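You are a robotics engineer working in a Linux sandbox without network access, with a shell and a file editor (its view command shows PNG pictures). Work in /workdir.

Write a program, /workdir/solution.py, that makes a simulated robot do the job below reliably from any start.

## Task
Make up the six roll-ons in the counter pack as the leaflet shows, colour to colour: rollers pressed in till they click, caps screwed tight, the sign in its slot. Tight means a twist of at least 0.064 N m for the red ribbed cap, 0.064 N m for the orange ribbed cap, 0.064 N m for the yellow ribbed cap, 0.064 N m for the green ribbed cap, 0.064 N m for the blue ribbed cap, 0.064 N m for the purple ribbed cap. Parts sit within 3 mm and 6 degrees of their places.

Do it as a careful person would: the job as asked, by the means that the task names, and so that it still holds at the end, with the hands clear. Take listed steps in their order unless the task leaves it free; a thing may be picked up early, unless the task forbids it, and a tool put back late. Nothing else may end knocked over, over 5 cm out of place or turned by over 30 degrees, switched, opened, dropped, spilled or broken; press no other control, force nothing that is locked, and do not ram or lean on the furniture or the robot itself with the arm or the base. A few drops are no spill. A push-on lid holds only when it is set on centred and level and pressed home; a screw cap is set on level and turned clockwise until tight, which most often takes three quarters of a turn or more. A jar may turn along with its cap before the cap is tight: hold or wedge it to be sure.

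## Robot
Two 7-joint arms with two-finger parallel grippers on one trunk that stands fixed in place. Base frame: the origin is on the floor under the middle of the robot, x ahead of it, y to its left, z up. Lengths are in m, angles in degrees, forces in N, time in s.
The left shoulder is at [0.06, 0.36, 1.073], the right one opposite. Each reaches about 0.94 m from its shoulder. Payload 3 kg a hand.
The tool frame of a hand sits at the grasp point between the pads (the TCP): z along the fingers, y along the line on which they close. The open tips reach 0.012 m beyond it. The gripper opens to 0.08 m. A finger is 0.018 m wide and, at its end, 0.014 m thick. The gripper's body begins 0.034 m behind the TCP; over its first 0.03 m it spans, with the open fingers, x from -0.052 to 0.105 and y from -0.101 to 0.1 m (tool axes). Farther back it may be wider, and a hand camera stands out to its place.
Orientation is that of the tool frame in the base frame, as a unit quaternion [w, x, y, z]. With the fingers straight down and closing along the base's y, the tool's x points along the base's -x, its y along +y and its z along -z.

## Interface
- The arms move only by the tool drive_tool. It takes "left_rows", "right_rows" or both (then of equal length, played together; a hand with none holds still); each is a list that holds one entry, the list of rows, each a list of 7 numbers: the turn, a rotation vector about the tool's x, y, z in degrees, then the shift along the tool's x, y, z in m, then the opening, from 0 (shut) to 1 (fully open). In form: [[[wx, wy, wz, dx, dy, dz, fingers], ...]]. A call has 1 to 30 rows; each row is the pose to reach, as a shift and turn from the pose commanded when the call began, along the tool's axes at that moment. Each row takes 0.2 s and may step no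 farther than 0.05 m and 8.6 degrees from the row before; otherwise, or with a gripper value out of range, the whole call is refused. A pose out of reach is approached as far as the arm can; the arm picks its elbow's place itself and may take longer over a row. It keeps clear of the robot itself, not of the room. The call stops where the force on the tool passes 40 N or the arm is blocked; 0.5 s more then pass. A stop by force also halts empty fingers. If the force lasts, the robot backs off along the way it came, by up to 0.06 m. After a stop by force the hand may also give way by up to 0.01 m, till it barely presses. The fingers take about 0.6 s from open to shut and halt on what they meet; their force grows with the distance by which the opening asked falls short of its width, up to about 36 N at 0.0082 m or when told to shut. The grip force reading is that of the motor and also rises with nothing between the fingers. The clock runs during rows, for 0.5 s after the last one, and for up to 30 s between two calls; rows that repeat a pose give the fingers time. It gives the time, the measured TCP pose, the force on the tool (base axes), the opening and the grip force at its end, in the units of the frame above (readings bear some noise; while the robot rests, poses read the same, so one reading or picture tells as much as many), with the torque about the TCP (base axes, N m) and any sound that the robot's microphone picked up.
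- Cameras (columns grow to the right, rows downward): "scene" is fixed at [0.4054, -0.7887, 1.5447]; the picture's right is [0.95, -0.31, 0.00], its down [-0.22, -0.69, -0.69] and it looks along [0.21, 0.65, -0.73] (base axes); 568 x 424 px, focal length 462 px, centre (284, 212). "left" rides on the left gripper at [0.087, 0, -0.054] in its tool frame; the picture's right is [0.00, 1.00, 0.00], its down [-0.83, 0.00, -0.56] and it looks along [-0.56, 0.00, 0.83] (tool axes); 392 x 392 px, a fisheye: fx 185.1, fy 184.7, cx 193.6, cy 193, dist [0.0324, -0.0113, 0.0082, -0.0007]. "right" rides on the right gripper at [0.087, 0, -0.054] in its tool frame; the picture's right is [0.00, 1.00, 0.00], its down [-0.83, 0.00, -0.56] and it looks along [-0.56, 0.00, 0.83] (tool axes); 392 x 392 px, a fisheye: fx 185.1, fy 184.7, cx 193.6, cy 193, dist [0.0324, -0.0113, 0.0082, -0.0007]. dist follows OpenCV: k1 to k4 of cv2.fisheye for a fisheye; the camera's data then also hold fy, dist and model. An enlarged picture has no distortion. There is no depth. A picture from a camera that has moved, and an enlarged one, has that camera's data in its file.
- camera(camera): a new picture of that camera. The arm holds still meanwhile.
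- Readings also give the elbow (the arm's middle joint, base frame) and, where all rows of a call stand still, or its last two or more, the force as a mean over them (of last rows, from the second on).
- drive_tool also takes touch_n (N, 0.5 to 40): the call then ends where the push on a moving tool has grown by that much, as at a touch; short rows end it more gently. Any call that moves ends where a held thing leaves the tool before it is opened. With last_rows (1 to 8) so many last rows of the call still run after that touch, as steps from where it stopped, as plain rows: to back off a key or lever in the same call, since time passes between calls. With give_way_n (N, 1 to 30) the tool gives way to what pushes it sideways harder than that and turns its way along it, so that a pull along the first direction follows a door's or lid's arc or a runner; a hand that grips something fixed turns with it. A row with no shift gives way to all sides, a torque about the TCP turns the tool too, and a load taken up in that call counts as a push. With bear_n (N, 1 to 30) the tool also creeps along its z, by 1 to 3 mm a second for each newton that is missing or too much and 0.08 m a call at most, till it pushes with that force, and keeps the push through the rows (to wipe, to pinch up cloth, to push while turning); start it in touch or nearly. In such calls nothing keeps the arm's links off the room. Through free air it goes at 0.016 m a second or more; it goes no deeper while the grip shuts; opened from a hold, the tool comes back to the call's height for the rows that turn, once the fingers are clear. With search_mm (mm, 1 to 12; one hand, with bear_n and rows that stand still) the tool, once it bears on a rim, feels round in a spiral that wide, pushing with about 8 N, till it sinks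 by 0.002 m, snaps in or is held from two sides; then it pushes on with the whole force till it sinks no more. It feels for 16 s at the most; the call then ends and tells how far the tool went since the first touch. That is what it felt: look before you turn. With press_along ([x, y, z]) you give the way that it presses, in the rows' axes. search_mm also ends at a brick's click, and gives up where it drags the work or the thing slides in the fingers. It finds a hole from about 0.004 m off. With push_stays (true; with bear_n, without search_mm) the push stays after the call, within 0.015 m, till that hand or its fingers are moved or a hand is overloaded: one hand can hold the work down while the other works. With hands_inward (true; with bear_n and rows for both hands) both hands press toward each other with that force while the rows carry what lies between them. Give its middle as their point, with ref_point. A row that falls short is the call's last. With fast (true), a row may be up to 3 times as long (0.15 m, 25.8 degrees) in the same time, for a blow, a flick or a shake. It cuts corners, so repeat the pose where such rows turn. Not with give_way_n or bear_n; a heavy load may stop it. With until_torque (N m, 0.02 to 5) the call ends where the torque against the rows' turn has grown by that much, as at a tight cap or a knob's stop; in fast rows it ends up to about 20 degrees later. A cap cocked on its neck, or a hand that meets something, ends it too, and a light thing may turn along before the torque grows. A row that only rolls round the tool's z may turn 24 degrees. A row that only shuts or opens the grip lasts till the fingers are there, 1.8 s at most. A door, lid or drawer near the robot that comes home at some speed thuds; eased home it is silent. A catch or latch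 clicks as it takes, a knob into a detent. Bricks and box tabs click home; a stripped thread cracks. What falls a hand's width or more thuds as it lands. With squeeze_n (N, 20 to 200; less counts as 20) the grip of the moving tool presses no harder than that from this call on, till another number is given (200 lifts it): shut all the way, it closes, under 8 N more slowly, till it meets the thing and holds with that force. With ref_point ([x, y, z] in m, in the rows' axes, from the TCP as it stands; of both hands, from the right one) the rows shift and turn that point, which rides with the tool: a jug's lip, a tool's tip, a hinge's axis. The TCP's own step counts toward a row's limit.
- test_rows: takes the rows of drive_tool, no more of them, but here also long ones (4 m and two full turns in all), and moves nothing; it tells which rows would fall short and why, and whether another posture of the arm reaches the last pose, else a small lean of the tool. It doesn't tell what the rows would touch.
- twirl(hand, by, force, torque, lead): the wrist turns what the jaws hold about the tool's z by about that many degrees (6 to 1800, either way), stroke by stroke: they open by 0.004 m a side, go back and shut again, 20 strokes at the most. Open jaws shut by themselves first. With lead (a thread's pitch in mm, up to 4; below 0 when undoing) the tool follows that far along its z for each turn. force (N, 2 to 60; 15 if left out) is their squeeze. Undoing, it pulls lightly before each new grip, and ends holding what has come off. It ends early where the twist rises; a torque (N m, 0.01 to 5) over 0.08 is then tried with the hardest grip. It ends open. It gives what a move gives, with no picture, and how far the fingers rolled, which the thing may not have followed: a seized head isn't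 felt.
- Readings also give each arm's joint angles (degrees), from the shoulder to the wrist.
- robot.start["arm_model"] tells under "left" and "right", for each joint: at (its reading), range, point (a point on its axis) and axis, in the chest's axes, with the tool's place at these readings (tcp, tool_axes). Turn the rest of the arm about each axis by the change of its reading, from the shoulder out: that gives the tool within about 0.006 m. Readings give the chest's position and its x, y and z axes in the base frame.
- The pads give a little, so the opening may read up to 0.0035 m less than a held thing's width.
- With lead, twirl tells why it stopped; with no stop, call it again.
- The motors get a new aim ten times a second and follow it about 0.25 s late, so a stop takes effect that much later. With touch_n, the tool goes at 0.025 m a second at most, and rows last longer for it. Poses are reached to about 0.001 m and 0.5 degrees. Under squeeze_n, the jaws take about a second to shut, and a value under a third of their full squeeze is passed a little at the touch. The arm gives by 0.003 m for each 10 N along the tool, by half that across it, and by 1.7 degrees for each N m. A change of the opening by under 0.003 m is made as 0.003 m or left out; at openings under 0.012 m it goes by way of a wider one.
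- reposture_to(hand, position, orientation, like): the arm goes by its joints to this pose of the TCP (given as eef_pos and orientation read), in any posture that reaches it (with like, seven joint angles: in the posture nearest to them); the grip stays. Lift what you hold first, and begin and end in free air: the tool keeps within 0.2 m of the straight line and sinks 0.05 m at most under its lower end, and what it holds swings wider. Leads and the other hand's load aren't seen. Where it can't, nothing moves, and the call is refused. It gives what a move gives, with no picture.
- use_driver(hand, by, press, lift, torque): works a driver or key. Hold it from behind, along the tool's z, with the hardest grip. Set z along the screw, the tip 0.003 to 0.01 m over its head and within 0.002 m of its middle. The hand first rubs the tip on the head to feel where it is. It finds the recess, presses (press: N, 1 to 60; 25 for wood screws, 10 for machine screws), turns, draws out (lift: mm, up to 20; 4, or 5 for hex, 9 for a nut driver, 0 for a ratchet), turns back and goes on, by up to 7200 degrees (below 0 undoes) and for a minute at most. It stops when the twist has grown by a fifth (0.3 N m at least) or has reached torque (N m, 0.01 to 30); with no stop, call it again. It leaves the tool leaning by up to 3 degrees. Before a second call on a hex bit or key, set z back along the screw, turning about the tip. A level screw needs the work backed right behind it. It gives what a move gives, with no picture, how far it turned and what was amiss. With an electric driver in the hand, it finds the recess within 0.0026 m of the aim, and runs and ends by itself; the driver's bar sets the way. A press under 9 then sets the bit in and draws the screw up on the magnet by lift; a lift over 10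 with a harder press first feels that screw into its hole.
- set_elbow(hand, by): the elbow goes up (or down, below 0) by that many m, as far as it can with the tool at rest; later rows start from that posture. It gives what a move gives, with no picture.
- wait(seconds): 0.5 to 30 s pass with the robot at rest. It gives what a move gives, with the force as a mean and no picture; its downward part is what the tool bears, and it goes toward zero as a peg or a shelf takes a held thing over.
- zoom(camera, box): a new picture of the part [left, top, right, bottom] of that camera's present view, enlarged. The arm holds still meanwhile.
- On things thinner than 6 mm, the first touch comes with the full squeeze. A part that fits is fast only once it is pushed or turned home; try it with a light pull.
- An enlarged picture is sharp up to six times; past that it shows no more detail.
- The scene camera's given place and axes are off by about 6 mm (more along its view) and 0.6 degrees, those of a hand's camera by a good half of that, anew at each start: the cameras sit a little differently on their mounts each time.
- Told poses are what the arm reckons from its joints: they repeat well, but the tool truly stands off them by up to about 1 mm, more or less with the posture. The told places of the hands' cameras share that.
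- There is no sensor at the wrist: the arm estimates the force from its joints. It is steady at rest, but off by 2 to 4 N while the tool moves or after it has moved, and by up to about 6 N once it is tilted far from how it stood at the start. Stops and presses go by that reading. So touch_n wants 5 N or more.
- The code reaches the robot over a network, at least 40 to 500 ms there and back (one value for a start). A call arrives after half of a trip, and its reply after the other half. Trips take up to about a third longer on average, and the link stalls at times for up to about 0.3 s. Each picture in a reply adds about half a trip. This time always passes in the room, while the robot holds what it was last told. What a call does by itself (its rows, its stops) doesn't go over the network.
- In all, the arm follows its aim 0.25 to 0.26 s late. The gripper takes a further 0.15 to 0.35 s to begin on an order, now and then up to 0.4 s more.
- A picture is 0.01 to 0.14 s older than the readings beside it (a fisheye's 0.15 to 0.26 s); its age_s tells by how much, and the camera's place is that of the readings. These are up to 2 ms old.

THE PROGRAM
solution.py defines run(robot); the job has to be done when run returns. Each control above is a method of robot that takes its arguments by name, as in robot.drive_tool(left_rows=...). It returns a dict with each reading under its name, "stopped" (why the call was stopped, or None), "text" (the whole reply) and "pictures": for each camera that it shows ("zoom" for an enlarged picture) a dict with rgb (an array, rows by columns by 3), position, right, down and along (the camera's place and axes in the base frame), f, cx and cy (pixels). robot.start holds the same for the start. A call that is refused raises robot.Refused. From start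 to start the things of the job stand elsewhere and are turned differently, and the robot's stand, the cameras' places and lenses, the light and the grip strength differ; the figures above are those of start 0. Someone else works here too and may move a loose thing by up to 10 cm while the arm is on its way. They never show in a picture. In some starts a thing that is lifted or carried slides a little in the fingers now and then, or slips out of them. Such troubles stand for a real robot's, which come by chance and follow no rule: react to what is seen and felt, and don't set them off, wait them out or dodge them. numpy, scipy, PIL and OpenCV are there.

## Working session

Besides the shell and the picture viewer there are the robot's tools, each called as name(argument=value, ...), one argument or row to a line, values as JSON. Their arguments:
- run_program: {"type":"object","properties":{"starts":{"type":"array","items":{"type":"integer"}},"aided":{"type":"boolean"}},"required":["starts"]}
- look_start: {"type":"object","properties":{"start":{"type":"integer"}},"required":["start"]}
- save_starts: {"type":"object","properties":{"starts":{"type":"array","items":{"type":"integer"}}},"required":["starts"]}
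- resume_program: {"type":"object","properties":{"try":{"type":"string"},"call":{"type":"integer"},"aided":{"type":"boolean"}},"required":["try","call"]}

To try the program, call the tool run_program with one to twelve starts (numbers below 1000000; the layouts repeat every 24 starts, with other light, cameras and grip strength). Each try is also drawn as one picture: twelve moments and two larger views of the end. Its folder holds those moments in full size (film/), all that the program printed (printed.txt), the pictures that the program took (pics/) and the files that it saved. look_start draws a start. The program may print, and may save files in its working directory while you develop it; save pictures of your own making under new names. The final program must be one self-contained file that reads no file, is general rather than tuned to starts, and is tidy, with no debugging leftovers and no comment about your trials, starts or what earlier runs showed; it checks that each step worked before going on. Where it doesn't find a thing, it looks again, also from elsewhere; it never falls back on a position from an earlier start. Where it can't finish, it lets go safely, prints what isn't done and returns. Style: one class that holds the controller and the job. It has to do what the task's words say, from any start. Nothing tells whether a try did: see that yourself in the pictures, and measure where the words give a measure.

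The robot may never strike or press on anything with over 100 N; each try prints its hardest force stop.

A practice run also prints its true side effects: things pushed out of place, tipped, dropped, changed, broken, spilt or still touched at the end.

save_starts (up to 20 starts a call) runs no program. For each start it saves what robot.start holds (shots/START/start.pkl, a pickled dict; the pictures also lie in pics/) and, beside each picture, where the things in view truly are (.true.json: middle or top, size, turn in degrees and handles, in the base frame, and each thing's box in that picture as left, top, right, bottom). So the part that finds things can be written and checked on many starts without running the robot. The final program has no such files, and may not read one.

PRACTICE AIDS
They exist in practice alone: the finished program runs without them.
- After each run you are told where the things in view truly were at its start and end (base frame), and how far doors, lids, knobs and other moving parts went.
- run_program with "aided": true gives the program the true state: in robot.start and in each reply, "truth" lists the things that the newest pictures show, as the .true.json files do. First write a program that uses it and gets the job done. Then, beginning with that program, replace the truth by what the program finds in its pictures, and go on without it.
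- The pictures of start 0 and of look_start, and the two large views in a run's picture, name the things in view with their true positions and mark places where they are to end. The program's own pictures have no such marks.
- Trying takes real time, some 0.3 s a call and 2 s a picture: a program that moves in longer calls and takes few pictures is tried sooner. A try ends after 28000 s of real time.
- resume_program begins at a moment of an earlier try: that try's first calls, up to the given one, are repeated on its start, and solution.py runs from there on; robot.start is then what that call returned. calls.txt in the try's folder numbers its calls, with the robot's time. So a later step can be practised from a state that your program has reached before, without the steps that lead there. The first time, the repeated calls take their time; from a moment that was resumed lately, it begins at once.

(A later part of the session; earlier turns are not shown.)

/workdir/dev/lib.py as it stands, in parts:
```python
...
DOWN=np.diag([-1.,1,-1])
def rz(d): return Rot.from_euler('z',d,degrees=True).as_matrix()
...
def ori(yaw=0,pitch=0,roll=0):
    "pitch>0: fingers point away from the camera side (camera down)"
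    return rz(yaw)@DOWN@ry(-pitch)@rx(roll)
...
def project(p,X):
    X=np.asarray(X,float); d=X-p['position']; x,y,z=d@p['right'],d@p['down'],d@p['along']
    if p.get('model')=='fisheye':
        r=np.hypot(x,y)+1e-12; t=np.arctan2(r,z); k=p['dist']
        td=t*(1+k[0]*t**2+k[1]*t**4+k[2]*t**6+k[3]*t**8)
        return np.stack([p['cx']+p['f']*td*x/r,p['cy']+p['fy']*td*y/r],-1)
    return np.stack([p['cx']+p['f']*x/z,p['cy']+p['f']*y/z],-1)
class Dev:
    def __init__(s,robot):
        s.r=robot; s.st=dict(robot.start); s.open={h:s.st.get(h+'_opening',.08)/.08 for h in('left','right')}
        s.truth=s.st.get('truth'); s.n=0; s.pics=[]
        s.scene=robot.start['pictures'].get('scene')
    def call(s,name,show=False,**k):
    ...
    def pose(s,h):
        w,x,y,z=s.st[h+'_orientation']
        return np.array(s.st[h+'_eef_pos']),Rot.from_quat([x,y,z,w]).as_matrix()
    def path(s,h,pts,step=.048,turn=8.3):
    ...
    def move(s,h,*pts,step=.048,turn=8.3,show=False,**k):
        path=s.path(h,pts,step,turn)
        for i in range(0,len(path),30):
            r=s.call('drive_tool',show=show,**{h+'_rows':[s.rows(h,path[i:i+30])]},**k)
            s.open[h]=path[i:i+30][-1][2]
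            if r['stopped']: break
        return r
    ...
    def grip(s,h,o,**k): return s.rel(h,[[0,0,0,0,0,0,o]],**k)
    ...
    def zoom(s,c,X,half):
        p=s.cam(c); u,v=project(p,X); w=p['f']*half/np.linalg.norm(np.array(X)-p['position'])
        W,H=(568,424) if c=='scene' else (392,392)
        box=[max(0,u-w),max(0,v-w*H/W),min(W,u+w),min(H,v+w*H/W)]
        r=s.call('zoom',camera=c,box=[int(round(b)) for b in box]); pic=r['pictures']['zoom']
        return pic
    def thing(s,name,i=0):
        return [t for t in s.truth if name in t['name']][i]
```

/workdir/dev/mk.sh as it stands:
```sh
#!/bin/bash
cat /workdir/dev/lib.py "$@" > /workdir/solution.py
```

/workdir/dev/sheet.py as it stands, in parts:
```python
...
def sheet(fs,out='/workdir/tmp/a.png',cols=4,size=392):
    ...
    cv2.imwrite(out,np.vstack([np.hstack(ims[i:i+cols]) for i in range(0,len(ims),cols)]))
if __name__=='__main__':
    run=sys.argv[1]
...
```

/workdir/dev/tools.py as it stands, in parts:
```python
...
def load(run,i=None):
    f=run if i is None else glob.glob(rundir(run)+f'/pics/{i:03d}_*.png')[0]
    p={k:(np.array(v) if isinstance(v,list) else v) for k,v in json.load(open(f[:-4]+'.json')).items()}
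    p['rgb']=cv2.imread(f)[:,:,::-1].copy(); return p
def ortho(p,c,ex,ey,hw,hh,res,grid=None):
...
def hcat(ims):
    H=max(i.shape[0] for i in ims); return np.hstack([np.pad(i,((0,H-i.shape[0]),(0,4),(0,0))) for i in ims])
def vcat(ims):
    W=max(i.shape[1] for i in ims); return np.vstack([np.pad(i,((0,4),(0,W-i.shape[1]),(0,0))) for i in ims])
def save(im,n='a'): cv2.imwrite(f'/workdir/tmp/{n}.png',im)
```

```bash
cd /workdir/dev; cat > e5.py <<'E'
def run(robot):
    d=Dev(robot); d.open={'left':0,'right':.35}
    hole=np.array([.7186,.1556,.77])
    def rel():
        d.zoom('left',hole+[0,0,.035],.035)
        T=[t for t in d.truth if 'red' in t['name'] or 'pack' in t['name']]
        return (T[2]['yaw']-T[1]['yaw'])%360
    M=np.array([d.call('wait',seconds=.5)['left_moment'] for i in range(12)]); print('rest',M[:,2],M.std(0))
    d.rel('left',[[0,0,0,0,0,-.008,0]])
    for F in (0,10,20,30):
        d.grip('left',.38)
        d.move('left',([.7186,.1556,.826],None))
        d.move('left',(None,ori(-45)),(None,ori(45)))
        if F:
            d.grip('left',0)
            d.rel('left',[[0,0,0,0,0,0,0]]*12,bear_n=F)
        M=[];Fs=[]
        for i in range(30):
            r=d.rel('left',[[0,0,4*k,0,0,0,d.open['left']] for k in (1,2)],**({'bear_n':F} if F else {}))
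            M.append(r['left_moment'][2]); Fs.append(r['left_force'])
        M=np.array(M); print(F,'mean %.3f sd %.3f'%(M[4:].mean(),M[4:].std()),np.mean(Fs,0),'rel',rel(),r.get('heard'),(M*100).astype(int).tolist())
        if F: d.rel('left',[[0,0,0,0,0,-.0006*F,0]])
E
./mk.sh e5.py
```

```text
(no output)
```

resume_program(
  try="012_start2",
  call=125,
  aided=true,
)

```text
start 2: the program ran to its end; ended at 357 s after 158 calls; force stops 0; side effects: ro cap red is still touched; picture: runs/014_start2/film.png
truly, at the start (base frame, m): counter pack middle [0.72, 0.092, 0.755], turned -76.0 degrees; red slim bottle middle [0.589, 0.484, 0.778], turned -121.0 degrees; orange slim bottle middle [0.62, 0.289, 0.778], turned 27.0 degrees; yellow slim bottle middle [0.771, 0.531, 0.756], turned 103.0 degrees; green slim bottle middle [0.624, 0.357, 0.778], turned -88.0 degrees; blue slim bottle middle [0.767, 0.337, 0.778], turned 40.0 degrees; purple slim bottle middle [0.61, 0.333, 0.765], turned -25.0 degrees; black sign middle [0.788, 0.433, 0.805], turned -78.0 degrees; roller plug middle [0.802, -0.264, 0.753], turned 101.0 degrees; red ribbed cap middle [0.725, -0.197, 0.757], turned 12.0 degrees; roller plug middle [0.607, -0.386, 0.747], turned -172.0 degrees; orange ribbed cap middle [0.679, -0.334, 0.757], turned -146.0 degrees; roller plug middle [0.825, -0.321, 0.753], turned -178.0 degrees; yellow ribbed cap middle [0.923, -0.166, 0.75], turned -151.0 degrees; roller plug middle [0.595, -0.127, 0.753], turned -177.0 degrees; green ribbed cap middle [0.545, -0.244, 0.75], turned -126.0 degrees
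truly, at the end (base frame, m): counter pack middle [0.721, 0.091, 0.755], turned -76.0 degrees; red slim bottle middle [0.719, 0.155, 0.778], turned 49.0 degrees; orange slim bottle middle [0.62, 0.289, 0.778], turned 27.0 degrees; yellow slim bottle middle [0.771, 0.531, 0.756], turned 103.0 degrees; green slim bottle middle [0.624, 0.357, 0.778], turned -88.0 degrees; blue slim bottle middle [0.767, 0.337, 0.778], turned 40.0 degrees; purple slim bottle middle [0.61, 0.333, 0.765], turned -27.0 degrees; black sign middle [0.788, 0.433, 0.805], turned -78.0 degrees; roller plug middle [0.803, -0.265, 0.753], turned 101.0 degrees; red ribbed cap middle [0.719, 0.155, 0.814], turned -126.0 degrees; roller plug middle [0.607, -0.386, 0.747], turned -172.0 degrees; orange ribbed cap middle [0.68, -0.334, 0.757], turned -146.0 degrees; roller plug middle [0.825, -0.322, 0.753], turned -178.0 degrees; yellow ribbed cap middle [0.923, -0.166, 0.75], turned -151.0 degrees; green ribbed cap middle [0.545, -0.244, 0.75], turned -126.0 degrees; roller plug middle [0.713, -0.372, 0.747], turned 58.0 degrees
rest [0.14 0.14 0.14 0.14 0.14 0.14 0.14 0.13 0.14 0.13 0.13 0.14] [0.008  0.0086 0.0043]
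0 mean 0.036 sd 0.086 [-0.0167 -0.0233  0.7233] rel 190.0 None [6, 2, 8, 3, 8, 4, 8, -5, -10, -8, 4, -4, 4, -3, 5, -7, -3, -12, -3, 8, 16, 17, 16, 9, 13, 15, 9, -6, 10, 9]
10 mean 0.122 sd 0.081 [-0.73    0.0433 10.2133] rel 190.0 None [-7, 9, 2, 19, 20, 10, -1, 5, 8, 14, 10, 10, 3, 2, 19, 28, 17, 26, 25, 13, 19, 8, 10, 7, 7, 11, 11, 16, -4, 23]
20 mean 0.058 sd 0.072 [-2.6833  0.61   20.29  ] rel 185.0 None [5, 17, 5, 19, 12, -1, -7, 3, 2, 4, 2, 11, 2, 2, 9, 27, 24, 12, 3, 2, 4, 3, 3, 4, 0, 4, 1, 11, 10, 3]
30 mean 0.065 sd 0.086 [-4.4267  0.9533 29.5667] rel 185.0 None [-4, 4, -10, 0, 9, 12, 11, 2, 24, 10, 6, 10, 2, 3, 1, -3, -5, 6, -8, -12, 0, 14, 2, 5, 18, 19, 21, 8, 12, 1]
```

```bash
cd /workdir
cd dev; cat > e6.py <<'E'
def run(robot):
    d=Dev(robot)
    def rep():
        d.call('camera',camera='left'); print([(t['centre'],t['yaw'],t['tilt']) for t in d.truth if 'pack' in t['name'] or 'sign' in t['name']])
    d.move('right',([.5,-.35,1.05],DOWN))
    for h in ('left','right'):
        for o in (1,.5,.15):
            d.grip(h,o); p,R=d.pose(h)
            if o<1: d.zoom(h,p,.034*o+.018)
            else: d.zoom(h,p+R@[0,.045,0],.02); d.zoom(h,p+R@[0,-.045,0],.02)
    pk=np.array(d.thing('pack')['centre'])+[0,0,.015]; yaw=d.thing('pack')['yaw']; Rp=rz(yaw)
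    g=pk+Rp@[.031,-.011,0]; R=ori(yaw-180)
    d.move('left',(g+[0,0,.15],R,.9),(g+[0,0,.02],R))
    d.move('left',(g,R),touch_n=6,show='touch')
    d.rel('left',[[0,0,0,0,0,0,.9]]*6,bear_n=12,show='bear')
    p,_=d.pose('left')
    d.move('left',(p+[-.14,0,0],rz(30)@R),step=.01,bear_n=12,show='drag')
    d.rel('left',[[0,0,0,0,0,-.03,.9]])
    d.move('left',(d.pose('left')[0]+[0,0,.15],None))
    rep()
    sg=np.array(d.thing('sign')['centre']); sy=d.thing('sign')['yaw']
    d.move('left',(sg+[-.06,0,.2],ori(-180)))
    d.zoom('left',sg,.12)
    d.move('left',(sg+[-.08,0.1,.16],ori(-90)))
    d.zoom('left',sg,.12)
    d.move('left',(sg+[-.13,0.0,.16],ori(0)))
    d.zoom('left',sg,.14)
    d.call('camera',camera='left')
E
./mk.sh e6.py
```

```text
(no output)
```

run_program(
  starts=[6],
  aided=true,
)

```text
start 6: the program ran to its end; ended at 37 s after 29 calls; force stops 0; side effects: none; picture: runs/015_start6/film.png
truly, at the start (base frame, m): counter pack middle [0.814, 0.097, 0.755], turned 147.0 degrees; red slim bottle middle [0.811, 0.377, 0.778], turned 23.0 degrees; orange slim bottle middle [0.642, 0.428, 0.778], turned -108.0 degrees; yellow slim bottle middle [0.707, 0.237, 0.75], turned 171.0 degrees; green slim bottle middle [0.628, 0.361, 0.778], turned -59.0 degrees; blue slim bottle middle [0.776, 0.29, 0.778], turned 56.0 degrees; purple slim bottle middle [0.651, 0.319, 0.778], turned -105.0 degrees; black sign middle [0.857, 0.387, 0.805], turned -98.0 degrees; roller plug middle [0.744, -0.117, 0.747], turned -25.0 degrees; red ribbed cap middle [0.782, -0.293, 0.757], turned -57.0 degrees; roller plug middle [0.74, -0.418, 0.747], turned 96.0 degrees; orange ribbed cap middle [0.636, -0.28, 0.757], turned 167.0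 degrees; roller plug middle [0.841, -0.225, 0.753], turned -64.0 degrees; yellow ribbed cap middle [0.649, -0.337, 0.757], turned 146.0 degrees; roller plug middle [0.776, -0.17, 0.753], turned -88.0 degrees; green ribbed cap middle [0.859, -0.333, 0.757], turned -135.0 degrees
truly, at the end (base frame, m): counter pack middle [0.694, 0.108, 0.755], turned 172.0 degrees; red slim bottle middle [0.811, 0.377, 0.778], turned 23.0 degrees; orange slim bottle middle [0.642, 0.428, 0.778], turned -108.0 degrees; yellow slim bottle middle [0.707, 0.237, 0.75], turned 171.0 degrees; green slim bottle middle [0.628, 0.361, 0.778], turned -59.0 degrees; blue slim bottle middle [0.776, 0.29, 0.778], turned 56.0 degrees; purple slim bottle middle [0.651, 0.319, 0.778], turned -105.0 degrees; black sign middle [0.857, 0.387, 0.805], turned -98.0 degrees; roller plug middle [0.744, -0.117, 0.747], turned -25.0 degrees; red ribbed cap middle [0.782, -0.293, 0.757], turned -57.0 degrees; roller plug middle [0.74, -0.418, 0.747], turned 96.0 degrees; orange ribbed cap middle [0.636, -0.28, 0.757], turned 167.0 degrees; roller plug middle [0.841, -0.225, 0.753], turned -64.0 degrees; yellow ribbed cap middle [0.649, -0.337, 0.757], turned 146.0 degrees; roller plug middle [0.776, -0.17, 0.753], turned -88.0 degrees; green ribbed cap middle [0.859, -0.333, 0.757], turned -135.0 degrees
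[17 touch] t: 15.6 | eef_pos: [0.7939, 0.1235, 0.7819] | force: [2.0, 1.1, 0.9] | moment: [-0.2, 0.13, 0.09] | opening: 0.0723 | grasp_force: 0.0 | stopped in row 1 (left hand): the force on the tool changed by as much as was asked; the commanded pose now lies on the row's line, as far along as the tool got
[18 bear] t: 17.5 | eef_pos: [0.7944, 0.1236, 0.782] | force: [-1.3, 3.5, 12.7] | mean force: [-0.9, 3.01, 10.26] | moment: [-0.03, 0.2, 0.13] | opening: 0.0723 | grasp_force: 0.0
[19 drag] t: 21.2 | eef_pos: [0.6572, 0.1227, 0.782] | force: [5.9, -1.2, 10.3] | moment: [0.29, 0.16, 0.06] | opening: 0.0723 | grasp_force: 0.1
[([0.694, 0.108, 0.755], 172.0, 0), ([0.857, 0.387, 0.805], -98.0, 3)]
```

```bash
cd /workdir; python3 dev/sheet.py last all 5 340
```

```text
(no output)
```

View /workdir/tmp/a.png

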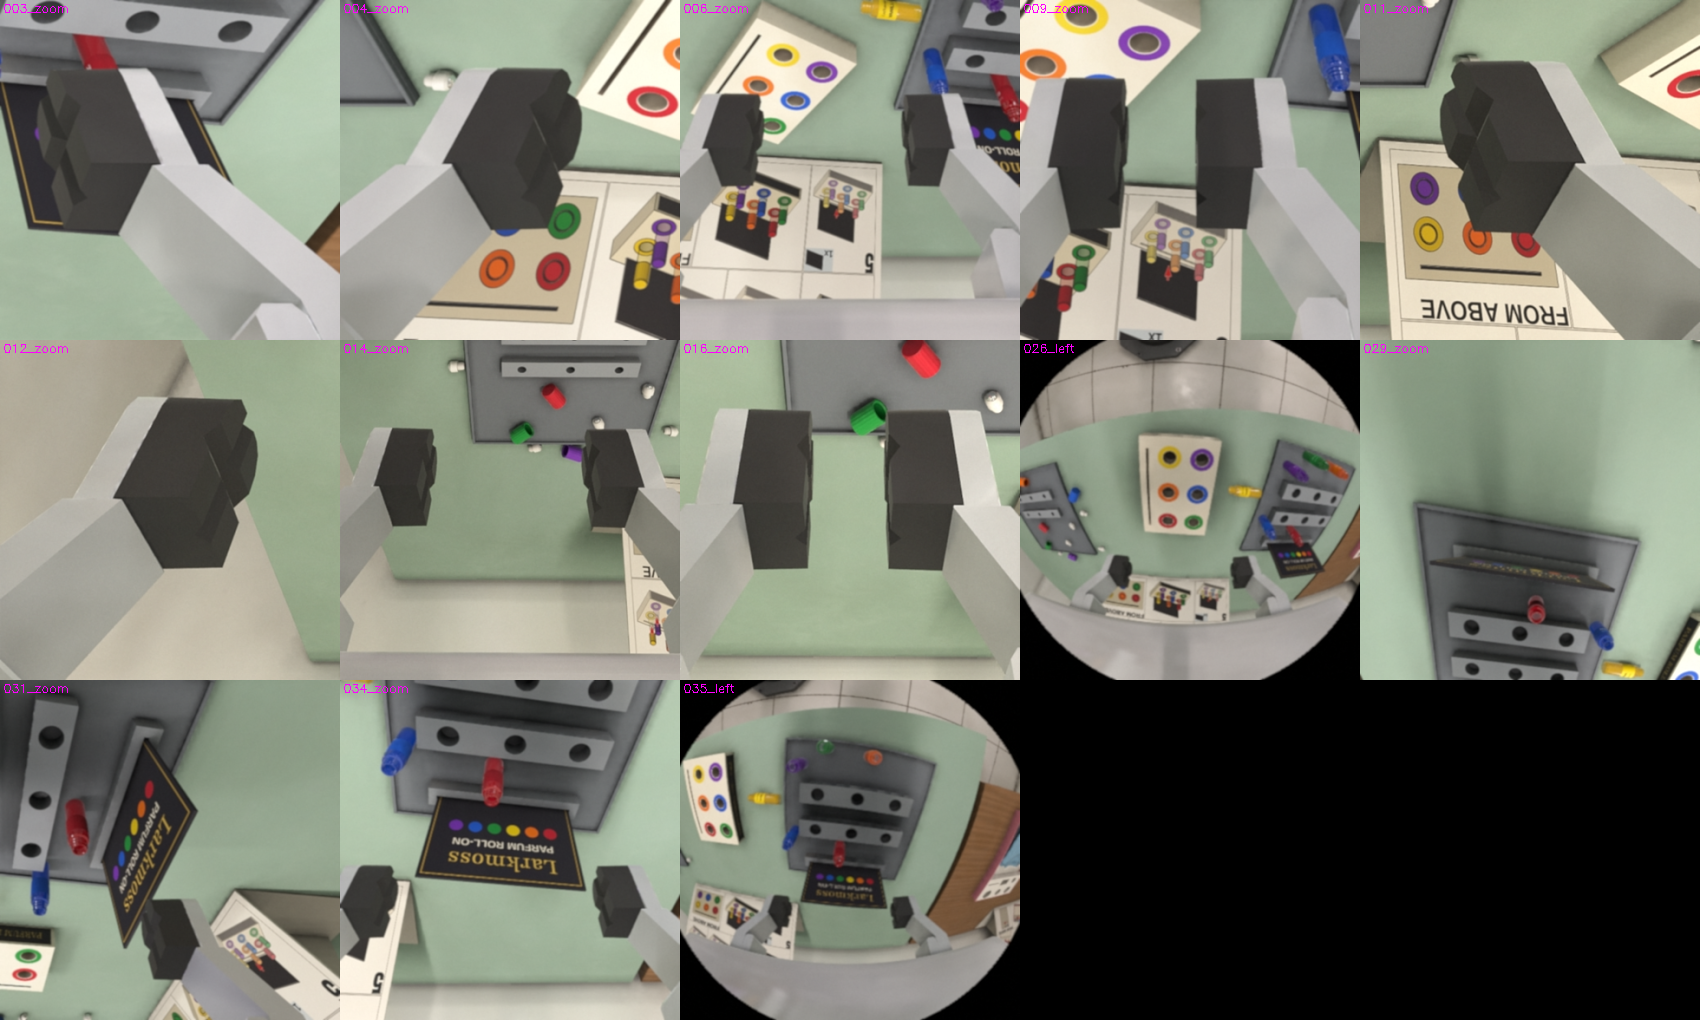

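```bash
cd /workdir
cd dev; cat > e7.py <<'E'
def run(robot):
    d=Dev(robot); log=[]
    pk=np.array(d.thing('pack')['centre'])+[0,0,.015]
    def shot(h,X,half,tag):
        p=d.zoom(h,X,half); log.append(dict(hand=h,tag=tag,pic=p,pose=d.pose(h),opening=d.st[h+'_opening']))
    park={'left':[.45,.45,1.08],'right':[.45,-.45,1.08]}
    for h in park: d.move(h,(park[h],DOWN))
    for h,sg in (('left',-1),('right',1)):
        for yaw,pitch,z,dx in ((0,0,.20,0),(0,0,.09,0),(45,0,.1,0),(90,0,.1,0),(135,0,.1,-.03),(180,0,.1,-.04),(90,-25,.1,0),(90,20,.14,0),(0,25,.14,0),(-60,0,.12,0),(0,-20,.12,-.03)):
            R=ori(sg*yaw,pitch); P=pk+[dx,0,z]+rz(sg*yaw)@[.02,0,0]
            sh=np.array([.06,-sg*.36,P[2]]); v=P-sh
            if np.linalg.norm(v)>.74: P=sh+v*.74/np.linalg.norm(v)
            d.move(h,(P,R,1)); shot(h,pk,.11,'pack')
        d.move(h,([.6,-sg*.0,1.0],DOWN))
        d.move(h,(park[h],DOWN))
        for o in (1,.55,.15):
            d.grip(h,o); p,R=d.pose(h)
            if o<1: shot(h,p+R@[0,0,.003],.036*o+.016,'finger')
            else: shot(h,p+R@[0,.045,.003],.018,'finger'); shot(h,p+R@[0,-.045,.003],.018,'finger')
    pickle.dump(dict(log=log,pack=d.thing('pack') if any('pack' in t['name'] for t in d.truth) else None,start={k:v for k,v in robot.start.items()}),open('cal.pkl','wb'))
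E
./mk.sh e7.py
```

```text
(no output)
```

run_program(
  starts=[0,13,21,37],
  aided=true,
)

```text
start 0: the program ran to its end; ended at 86 s after 64 calls; force stops 0; side effects: none; picture: runs/016_start0/film.png
truly, at the start (base frame, m): counter pack middle [0.683, -0.066, 0.755], turned 71.0 degrees; red slim bottle middle [0.76, 0.17, 0.756], turned 178.0 degrees; orange slim bottle middle [0.611, 0.29, 0.778], turned -165.0 degrees; yellow slim bottle middle [0.762, 0.333, 0.778], turned 135.0 degrees; green slim bottle middle [0.607, 0.369, 0.778], turned 92.0 degrees; blue slim bottle middle [0.546, 0.139, 0.772], turned 137.0 degrees; purple slim bottle middle [0.721, 0.117, 0.757], turned -21.0 degrees; black sign middle [0.813, 0.26, 0.805], turned -89.0 degrees; roller plug middle [0.594, -0.32, 0.753], turned 84.0 degrees; red ribbed cap middle [0.579, -0.462, 0.756], turned -164.0 degrees; roller plug middle [0.826, -0.223, 0.747], turned 122.0 degrees; orange ribbed cap middle [0.731, -0.475, 0.757], turned -111.0 degrees; roller plug middle [0.545, -0.249, 0.747], turned 64.0 degrees; yellow ribbed cap middle [0.659, -0.223, 0.75], turned 170.0 degrees; roller plug middle [0.676, -0.274, 0.753], turned -108.0 degrees; green ribbed cap middle [0.811, -0.516, 0.75], turned 95.0 degrees
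truly, at the end (base frame, m): counter pack middle [0.683, -0.066, 0.755], turned 71.0 degrees; red slim bottle middle [0.76, 0.17, 0.756], turned 178.0 degrees; orange slim bottle middle [0.611, 0.29, 0.778], turned -165.0 degrees; yellow slim bottle middle [0.762, 0.333, 0.778], turned 135.0 degrees; green slim bottle middle [0.607, 0.369, 0.778], turned 92.0 degrees; blue slim bottle middle [0.546, 0.139, 0.772], turned 137.0 degrees; purple slim bottle middle [0.721, 0.117, 0.757], turned -21.0 degrees; black sign middle [0.813, 0.26, 0.805], turned -89.0 degrees; roller plug middle [0.594, -0.32, 0.753], turned 84.0 degrees; red ribbed cap middle [0.579, -0.462, 0.756], turned -164.0 degrees; roller plug middle [0.826, -0.223, 0.747], turned 122.0 degrees; orange ribbed cap middle [0.731, -0.475, 0.757], turned -111.0 degrees; roller plug middle [0.545, -0.249, 0.747], turned 64.0 degrees; yellow ribbed cap middle [0.659, -0.223, 0.75], turned 170.0 degrees; roller plug middle [0.676, -0.274, 0.753], turned -108.0 degrees; green ribbed cap middle [0.811, -0.516, 0.75], turned 95.0 degrees

start 13: the program ran to its end; ended at 84 s after 64 calls; force stops 0; side effects: none; picture: runs/016_start13/film.png
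truly, at the start (base frame, m): counter pack middle [0.652, -0.034, 0.755], turned -54.0 degrees; red slim bottle middle [0.755, 0.107, 0.75], turned 178.0 degrees; orange slim bottle middle [0.796, 0.394, 0.778], turned -103.0 degrees; yellow slim bottle middle [0.659, 0.429, 0.772], turned -35.0 degrees; green slim bottle middle [0.619, 0.272, 0.778], turned 63.0 degrees; blue slim bottle middle [0.849, 0.299, 0.778], turned 84.0 degrees; purple slim bottle middle [0.84, 0.217, 0.778], turned -42.0 degrees; black sign middle [0.816, 0.281, 0.805], turned -89.0 degrees; roller plug middle [0.766, -0.556, 0.747], turned -101.0 degrees; red ribbed cap middle [0.743, -0.212, 0.756], turned -156.0 degrees; roller plug middle [0.568, -0.334, 0.753], turned -19.0 degrees; orange ribbed cap middle [0.731, -0.275, 0.757], turned 27.0 degrees; yellow ribbed cap middle [0.598, -0.364, 0.757], turned 10.0 degrees; roller plug middle [0.859, -0.458, 0.747], turned 77.0 degrees; green ribbed cap middle [0.819, -0.372, 0.756], turned 176.0 degrees; roller plug middle [0.594, -0.485, 0.747], turned 5.0 degrees
truly, at the end (base frame, m): counter pack middle [0.652, -0.034, 0.755], turned -54.0 degrees; red slim bottle middle [0.755, 0.107, 0.75], turned 178.0 degrees; orange slim bottle middle [0.796, 0.394, 0.778], turned -103.0 degrees; yellow slim bottle middle [0.659, 0.429, 0.772], turned -35.0 degrees; green slim bottle middle [0.619, 0.272, 0.778], turned 63.0 degrees; blue slim bottle middle [0.849, 0.299, 0.778], turned 84.0 degrees; purple slim bottle middle [0.84, 0.217, 0.778], turned -42.0 degrees; black sign middle [0.816, 0.281, 0.805], turned -89.0 degrees; roller plug middle [0.766, -0.556, 0.747], turned -101.0 degrees; red ribbed cap middle [0.743, -0.212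, 0.756], turned -156.0 degrees; roller plug middle [0.568, -0.334, 0.753], turned -19.0 degrees; orange ribbed cap middle [0.731, -0.275, 0.757], turned 27.0 degrees; yellow ribbed cap middle [0.598, -0.364, 0.757], turned 10.0 degrees; roller plug middle [0.859, -0.458, 0.747], turned 77.0 degrees; green ribbed cap middle [0.819, -0.372, 0.756], turned 176.0 degrees; roller plug middle [0.594, -0.485, 0.747], turned 5.0 degrees

start 21: the program ran to its end; ended at 100 s after 64 calls; force stops 0; side effects: none; picture: runs/016_start21/film.png
truly, at the start (base frame, m): counter pack middle [0.685, 0.074, 0.755], turned -161.0 degrees; red slim bottle middle [0.687, 0.361, 0.778], turned 13.0 degrees; orange slim bottle middle [0.762, 0.353, 0.778], turned 3.0 degrees; yellow slim bottle middle [0.79, 0.221, 0.778], turned -29.0 degrees; green slim bottle middle [0.611, 0.409, 0.778], turned 104.0 degrees; blue slim bottle middle [0.546, 0.32, 0.772], turned 49.0 degrees; purple slim bottle middle [0.682, 0.482, 0.772], turned 177.0 degrees; black sign middle [0.801, 0.335, 0.805], turned -90.0 degrees; roller plug middle [0.821, -0.269, 0.753], turned -151.0 degrees; red ribbed cap middle [0.811, -0.328, 0.757], turned -130.0 degrees; roller plug middle [0.772, -0.379, 0.753], turned 158.0 degrees; orange ribbed cap middle [0.58, -0.375, 0.757], turned -172.0 degrees; roller plug middle [0.786, -0.198, 0.753], turned -156.0 degrees; yellow ribbed cap middle [0.776, -0.124, 0.75], turned 13.0 degrees; roller plug middle [0.594, -0.329, 0.753], turned 81.0 degrees; green ribbed cap middle [0.824, -0.381, 0.757], turned 179.0 degrees
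truly, at the end (base frame, m): counter pack middle [0.685, 0.074, 0.755], turned -161.0 degrees; red slim bottle middle [0.687, 0.361, 0.778], turned 13.0 degrees; orange slim bottle middle [0.762, 0.353, 0.778], turned 3.0 degrees; yellow slim bottle middle [0.79, 0.221, 0.778], turned -29.0 degrees; green slim bottle middle [0.611, 0.409, 0.778], turned 104.0 degrees; blue slim bottle middle [0.546, 0.32, 0.772], turned 49.0 degrees; purple slim bottle middle [0.682, 0.482, 0.772], turned 177.0 degrees; black sign middle [0.801, 0.335, 0.805], turned -90.0 degrees; roller plug middle [0.821, -0.269, 0.753], turned -151.0 degrees; red ribbed cap middle [0.811, -0.328, 0.757], turned -130.0 degrees; roller plug middle [0.772, -0.379, 0.753], turned 158.0 degrees; orange ribbed cap middle [0.58, -0.375, 0.757], turned -172.0 degrees; roller plug middle [0.786, -0.198, 0.753], turned -156.0 degrees; yellow ribbed cap middle [0.776, -0.124, 0.75], turned 13.0 degrees; roller plug middle [0.594, -0.329, 0.753], turned 81.0 degrees; green ribbed cap middle [0.824, -0.381, 0.757], turned 179.0 degrees

start 37: the program crashed; ended at 0 s after 1 calls; force stops 0; side effects: none; picture: runs/016_start37/film.png
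truly, at the start (base frame, m): counter pack middle [0.652, -0.034, 0.755], turned -54.0 degrees; red slim bottle middle [0.755, 0.106, 0.75], turned 178.0 degrees; orange slim bottle middle [0.796, 0.394, 0.778], turned -103.0 degrees; yellow slim bottle middle [0.659, 0.429, 0.772], turned -36.0 degrees; green slim bottle middle [0.619, 0.272, 0.778], turned 63.0 degrees; purple slim bottle middle [0.84, 0.217, 0.778], turned -42.0 degrees; black sign middle [0.816, 0.28, 0.805], turned -89.0 degrees; roller plug middle [0.766, -0.557, 0.747], turned -101.0 degrees; red ribbed cap middle [0.743, -0.213, 0.756], turned -156.0 degrees; roller plug middle [0.568, -0.335, 0.753], turned -19.0 degrees; orange ribbed cap middle [0.731, -0.275, 0.757], turned 27.0 degrees; roller plug middle [0.827, -0.185, 0.749], turned -4.0 degrees; yellow ribbed cap middle [0.598, -0.364, 0.757], turned 10.0 degrees; roller plug middle [0.859, -0.458, 0.747], turned 77.0 degrees; green ribbed cap middle [0.819, -0.372, 0.756], turned 176.0 degrees; roller plug middle [0.594, -0.485, 0.747], turned 5.0 degrees
truly, at the end (base frame, m): counter pack middle [0.652, -0.034, 0.755], turned -54.0 degrees; red slim bottle middle [0.755, 0.106, 0.75], turned 178.0 degrees; orange slim bottle middle [0.796, 0.394, 0.778], turned -103.0 degrees; yellow slim bottle middle [0.659, 0.429, 0.772], turned -36.0 degrees; green slim bottle middle [0.619, 0.272, 0.778], turned 63.0 degrees; purple slim bottle middle [0.84, 0.217, 0.778], turned -42.0 degrees; black sign middle [0.816, 0.28, 0.805], turned -89.0 degrees; roller plug middle [0.766, -0.557, 0.747], turned -101.0 degrees; red ribbed cap middle [0.743, -0.213, 0.756], turned -156.0 degrees; roller plug middle [0.568, -0.335, 0.753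], turned -19.0 degrees; orange ribbed cap middle [0.731, -0.275, 0.757], turned 27.0 degrees; roller plug middle [0.827, -0.185, 0.749], turned -4.0 degrees; yellow ribbed cap middle [0.598, -0.364, 0.757], turned 10.0 degrees; roller plug middle [0.859, -0.458, 0.747], turned 77.0 degrees; green ribbed cap middle [0.819, -0.372, 0.756], turned 176.0 degrees; roller plug middle [0.594, -0.485, 0.747], turned 5.0 degrees
Traceback (most recent call last):
  File "solution.py", line 83, in run
    for h in park: d.move(h,(park[h],DOWN))
                   ~~~~~~^^^^^^^^^^^^^^^^^^
  File "solution.py", line 55, in move
    r=s.call('drive_tool',show=show,**{h+'_rows':[s.rows(h,path[i:i+30])]},**k)
  File "solution.py", line 26, in call
    r=getattr(s.r,name)(**k); s.n+=1
Refused: 1.00125 is not a number from 0 to 1
```

```bash
cd /workdir; ls runs/*/cal.pkl; python3 dev/sheet.py last all 10 170
```

```text
runs/016_start0/cal.pkl
runs/016_start13/cal.pkl
runs/016_start21/cal.pklTraceback (most recent call last):
  File "/workdir/dev/sheet.py", line 21, in <module>
    sheet(fs,cols=int(sys.argv[3]) if len(sys.argv)>3 else 4,size=int(sys.argv[4]) if len(sys.argv)>4 else 392)
    ~~~~~^^^^^^^^^^^^^^^^^^^^^^^^^^^^^^^^^^^^^^^^^^^^^^^^^^^^^^^^^^^^^^^^^^^^^^^^^^^^^^^^^^^^^^^^^^^^^^^^^^^^^^
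  File "/workdir/dev/sheet.py", line 11, in sheet
    cv2.imwrite(out,np.vstack([np.hstack(ims[i:i+cols]) for i in range(0,len(ims),cols)]))
                    ~~~~~~~~~^^^^^^^^^^^^^^^^^^^^^^^^^^^^^^^^^^^^^^^^^^^^^^^^^^^^^^^^^^^^
    return _nx.concatenate(arrs, 0, dtype=dtype, casting=casting)
           ~~~~~~~~~~~~~~~^^^^^^^^^^^^^^^^^^^^^^^^^^^^^^^^^^^^^^^
ValueError: need at least one array to concatenate
```

View /workdir/tmp/a.png

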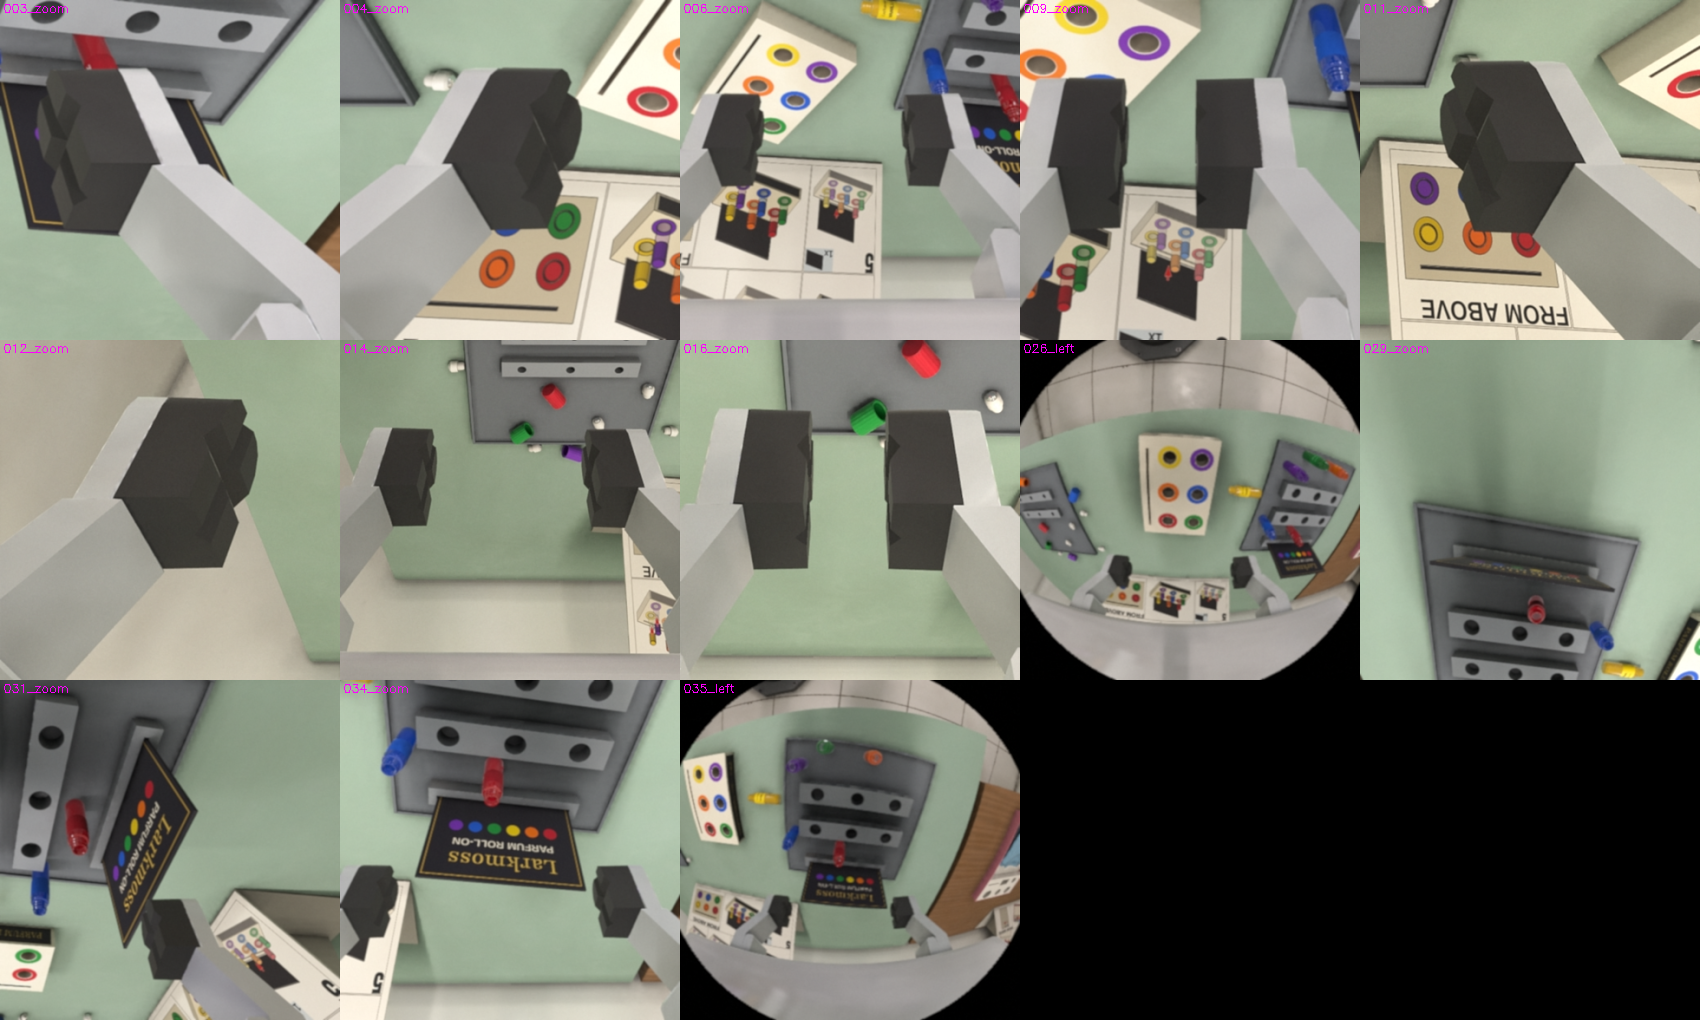

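```bash
cd /workdir/dev; sed -i "s|s.open={h:s.st.get(h+'_opening',.08)/.08 for h|s.open={h:min(1,s.st.get(h+'_opening',.08)/.08) for h|" lib.py; cat > ba.py <<'E'
from tools import *
from scipy.optimize import least_squares
from scipy.ndimage import map_coordinates
HOLES=np.array([[-.062,.014],[0,.014],[.062,.014],[-.062,-.036],[0,-.036],[.062,-.036]])
def camT(p): return np.array(p['position']),np.stack([p['right'],p['down'],p['along']],1)
def fix(p,x):
    c,R=camT(p); U,_,V=np.linalg.svd(R); R=U@V; c=c+R@x[:3]; R=R@Rot.from_rotvec(x[3:6]).as_matrix()
    return dict(p,position=c,right=R[:,0],down=R[:,1],along=R[:,2])
def ringpts(pose,holes=HOLES,r=.01825,n=24):
    a=np.arange(n)*2*np.pi/n; d=np.stack([np.cos(a),np.sin(a),0*a],1)
    H=np.c_[holes,np.zeros(len(holes))]@rz(np.degrees(pose[3])).T+pose[:3]
    return (H[:,None]+r*d).reshape(-1,3),np.tile(d,(len(holes),1))
def edges(p,X,D,L):
    u=project(p,X); T=np.cross([0,0,1],D); t=project(p,X+1e-4*T)-u; n=np.stack([t[:,1],-t[:,0]],1); n/=np.linalg.norm(n,axis=1)[:,None]
    n*=np.sign(((project(p,X+1e-4*D)-u)*n).sum(1))[:,None]
    s=np.arange(-L,L+.01,.5); q=u[:,None]+s[None,:,None]*n[:,None]-.5
    im=p['rgb'].astype(float); v=np.stack([map_coordinates(im[...,k],[q[...,1],q[...,0]],order=1) for k in range(3)],-1)
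    ins=v[:,:2].mean(1); out=v[:,-2:].mean(1); dd=out-ins; w=((v-ins[:,None])*dd[:,None]).sum(-1)/((dd*dd).sum(-1)[:,None]+1e-6)
    pos=L+.25-np.clip(w,0,1).sum(1)*.5
    sat=lambda c:1-c.min(1)/(c.max(1)+1)
    ok=(sat(ins)>.4)&(sat(out)<.33)&(out.mean(1)>70)&(q.min((1,2))>1)&(q.max((1,2))<390)&(abs(pos)<L-1)
    return u+pos[:,None]*n,n,ok
def solve(st):
    D=pickle.load(open(f'/workdir/runs/016_start{st}/cal.pkl','rb')); t=[t for t in D['start']['truth'] if 'pack' in t['name']][0]
    out={}
    for h in('left','right'):
        P=[l['pic'] for l in D['log'] if l['hand']==h and l['tag']=='pack']
        x=np.r_[np.zeros(6),t['centre'][:2],.77,np.radians(t['yaw']),.01825,.062,.05]
        hol=lambda x:np.array([[-x[11],.014],[0,.014],[x[11],.014],[-x[11],.014-x[12]],[0,.014-x[12]],[x[11],.014-x[12]]])
        for L in (9,7,5,3,3):
            X,Dd=ringpts(x[6:10],hol(x),x[10]); E=[edges(fix(p,x),X,Dd,L) for p in P]
            def res(x):
                X,_=ringpts(x[6:10],hol(x),x[10])
                return np.concatenate([((project(fix(p,x),X)-e)*n).sum(1)[ok] for p,(e,n,ok) in zip(P,E)]+[[(x[11]-.062)*1e6]])
            x=least_squares(res,x,loss='soft_l1',f_scale=.5,x_scale=1e-3).x
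        print(st,h,'mount mm',x[:3]*1e3,'deg',np.degrees(x[3:6]),'pack',x[6:9],round(np.degrees(x[9]),2),t['centre'],t['yaw'],x[10:]*1e3,'rms',res(x).std().round(2))
        per=[]
        for p,(e,n,ok) in zip(P,E):
            y=least_squares(lambda y:((project(fix(p,x),ringpts(y,hol(x),x[10])[0])-e)*n).sum(1)[ok],x[6:10],x_scale=1e-3,loss='soft_l1',f_scale=.3).x
            per.append((y-x[6:10])*[1e3,1e3,1e3,57.3])
        print('     per-view sd',np.std(per,0),'max',np.abs(per).max(0))
        out[h]=x
    return D,out
if __name__=='__main__':
    R={st:solve(st)[1] for st in (0,13,21)}
    pickle.dump(R,open('/workdir/tmp/ba.pkl','wb'))
    for st in range(0,24,5):
        S=pickle.load(open(f'/workdir/shots/{st}/start.pkl','rb'))
        for h in('left','right'):
            p=S['pictures'][h]; c,Rc=camT(p); A=np.array(S['arm_model'][h]['tool_axes']).T
            print(st,h,A.T@(c-S[h+'_eef_pos']),(A.T@Rc)[:,2],p['f'],p['cx'],p['cy'],p['fy'],p['dist'][0])
E
python3 ba.py
```

```text
0 left mount mm [ 2.4476 -0.4555  3.9453] deg [-0.2626 -0.0008 -0.0508] pack [ 0.6835 -0.0664  0.7716] 71.17 [0.683, -0.066, 0.755] 71.0 [18.3767 62.     50.0241] rms 0.24
     per-view sd [0.1817 0.1439 0.2996 0.0819] max [0.3282 0.2754 0.6932 0.1302]
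0 right mount mm [-0.6443  0.8823  3.5779] deg [ 0.174  -0.0872 -0.5973] pack [ 0.6832 -0.0669  0.7698] 71.46 [0.683, -0.066, 0.755] 71.0 [18.3754 62.     50.0321] rms 0.35
     per-view sd [0.2336 0.2884 0.3462 0.1579] max [0.4465 0.6821 0.8595 0.3055]
13 left mount mm [-4.6935  0.7591  1.9805] deg [-0.1965 -0.4212  0.0921] pack [ 0.6521 -0.0345  0.77  ] -53.79 [0.652, -0.034, 0.755] -54.0 [18.1855 62.     49.9983] rms 0.29
     per-view sd [0.2452 0.2301 0.3642 0.1491] max [0.6713 0.5887 0.6581 0.333 ]
13 right mount mm [ 1.6521  2.5977 -3.9709] deg [ 0.4097  0.3746 -0.1644] pack [ 0.652  -0.0348  0.7705] -53.73 [0.652, -0.034, 0.755] -54.0 [18.3738 62.     50.0447] rms 0.28
     per-view sd [0.2408 0.2296 0.2456 0.1073] max [0.5668 0.6425 0.6334 0.1934]
21 left mount mm [-2.3661  3.5405  6.5502] deg [-0.143   0.2389 -0.1159] pack [0.6854 0.0733 0.7705] -160.6 [0.685, 0.074, 0.755] -161.0 [18.2114 62.     49.9952] rms 0.17
     per-view sd [0.1362 0.1069 0.1704 0.0458] max [0.2715 0.2962 0.4278 0.1068]
21 right mount mm [ 2.3903 -2.5021 -3.1745] deg [0.2886 0.1689 0.0709] pack [0.6856 0.0745 0.7703] -160.47 [0.685, 0.074, 0.755] -161.0 [18.24   62.     50.0233] rms 0.24
     per-view sd [0.1889 0.1843 0.3079 0.0433] max [0.4999 0.2947 0.5658 0.1002]
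0 left [ 0.0867 -0.0002 -0.0539] [-0.5626 -0.0008  0.8268] 185.1 193.6 193.0 184.7 0.0324
0 right [ 0.0867 -0.0003 -0.0536] [-0.5626 -0.0007  0.8267] 185.1 193.6 193.0 184.7 0.0324
5 left [ 0.0864 -0.0003 -0.054 ] [-0.5615 -0.0003  0.8274] 185.1 193.6 193.0 184.7 0.0324
5 right [ 0.087  -0.0004 -0.0535] [-0.5614 -0.0004  0.8275] 185.1 193.6 193.0 184.7 0.0324
10 left [ 0.0863  0.     -0.0538] [-0.5627 -0.001   0.8266] 185.1 193.6 193.0 184.7 0.0324
10 right [ 0.0864 -0.0002 -0.0534] [-0.5624 -0.001   0.8268] 185.1 193.6 193.0 184.7 0.0324
15 left [ 0.0865 -0.0001 -0.0538] [-0.5625  0.0003  0.8268] 185.1 193.6 193.0 184.7 0.0324
15 right [ 0.0864 -0.0002 -0.0534] [-0.5624  0.0002  0.8268] 185.1 193.6 193.0 184.7 0.0324
20 left [ 0.0868  0.0004 -0.0537] [-0.5626  0.0001  0.8267] 185.1 193.6 193.0 184.7 0.0324
20 right [ 0.0861  0.0004 -0.0535] [-0.5627  0.0004  0.8266] 185.1 193.6 193.0 184.7 0.0324
```

```bash
cd /workdir/dev; cat > fm.py <<'E'
from ba import *
BA=pickle.load(open('/workdir/tmp/ba.pkl','rb'))
rows=[];data=[]
for st in (0,13,21):
    D=pickle.load(open(f'/workdir/runs/016_start{st}/cal.pkl','rb'))
    for h in('left','right'):
        Ls=[l for l in D['log'] if l['hand']==h]
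        M=np.array([np.r_[l['pose'][1].T@(l['pic']['position']-l['pose'][0]),(l['pose'][1].T@camT(l['pic'])[1])[:,2]] for l in Ls]); print(M.mean(0)*1e3,M.std(0)*1e3)
        ims=[]
        for l in Ls:
            if l['tag']!='finger': continue
            p=dict(l['pic']); a=np.radians(34.22)
            p.update(position=np.array([.0866,0,-.0537]),right=np.array([0,1.,0]),down=np.array([-np.cos(a),0,-np.sin(a)]),along=np.array([-np.sin(a),0,np.cos(a)]))
            p=fix(p,BA[st][h]); data.append((st,h,l['opening'],p))
pickle.dump(data,open('/workdir/tmp/fingers.pkl','wb'))
ims=[]
for st,h,o,p in data[:4]+data[20:24]:
    sg=1 if p['cx']<300 else -1
    ims.append(ortho(p,[.009,sg*o/2,0],[0,sg,0],[0,0,-1],.02,.022,.0001,.004))
save(vcat([hcat(ims[:4]),hcat(ims[4:])]))
E
python3 fm.py
```

```text
[  86.4923   -0.1786  -53.7749 -562.7683    0.4917  826.6265] [0.3402 0.2286 0.1599 0.7899 1.0749 0.5563]
[  86.7041   -0.2081  -53.3856 -562.464     0.1824  826.8204] [0.3422 0.5005 0.3292 0.9101 1.0158 0.6118]
[  86.4862    0.0799  -53.7211 -562.299     0.5569  826.9338] [0.213  0.1685 0.2161 0.6181 0.9489 0.4114]
[  86.8584   -0.0739  -53.4778 -562.3163    0.9446  826.9208] [0.3085 0.629  0.2075 0.749  1.0343 0.5281]
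[  86.4762   -0.0388  -53.7503 -563.144     0.2124  826.368 ] [0.2604 0.3207 0.2034 0.8392 1.8253 0.578 ]
[  86.5075   -0.0024  -53.424  -563.0687   -0.5002  826.3691] [0.4911 0.3942 0.2943 1.2707 1.9499 0.8525]
```

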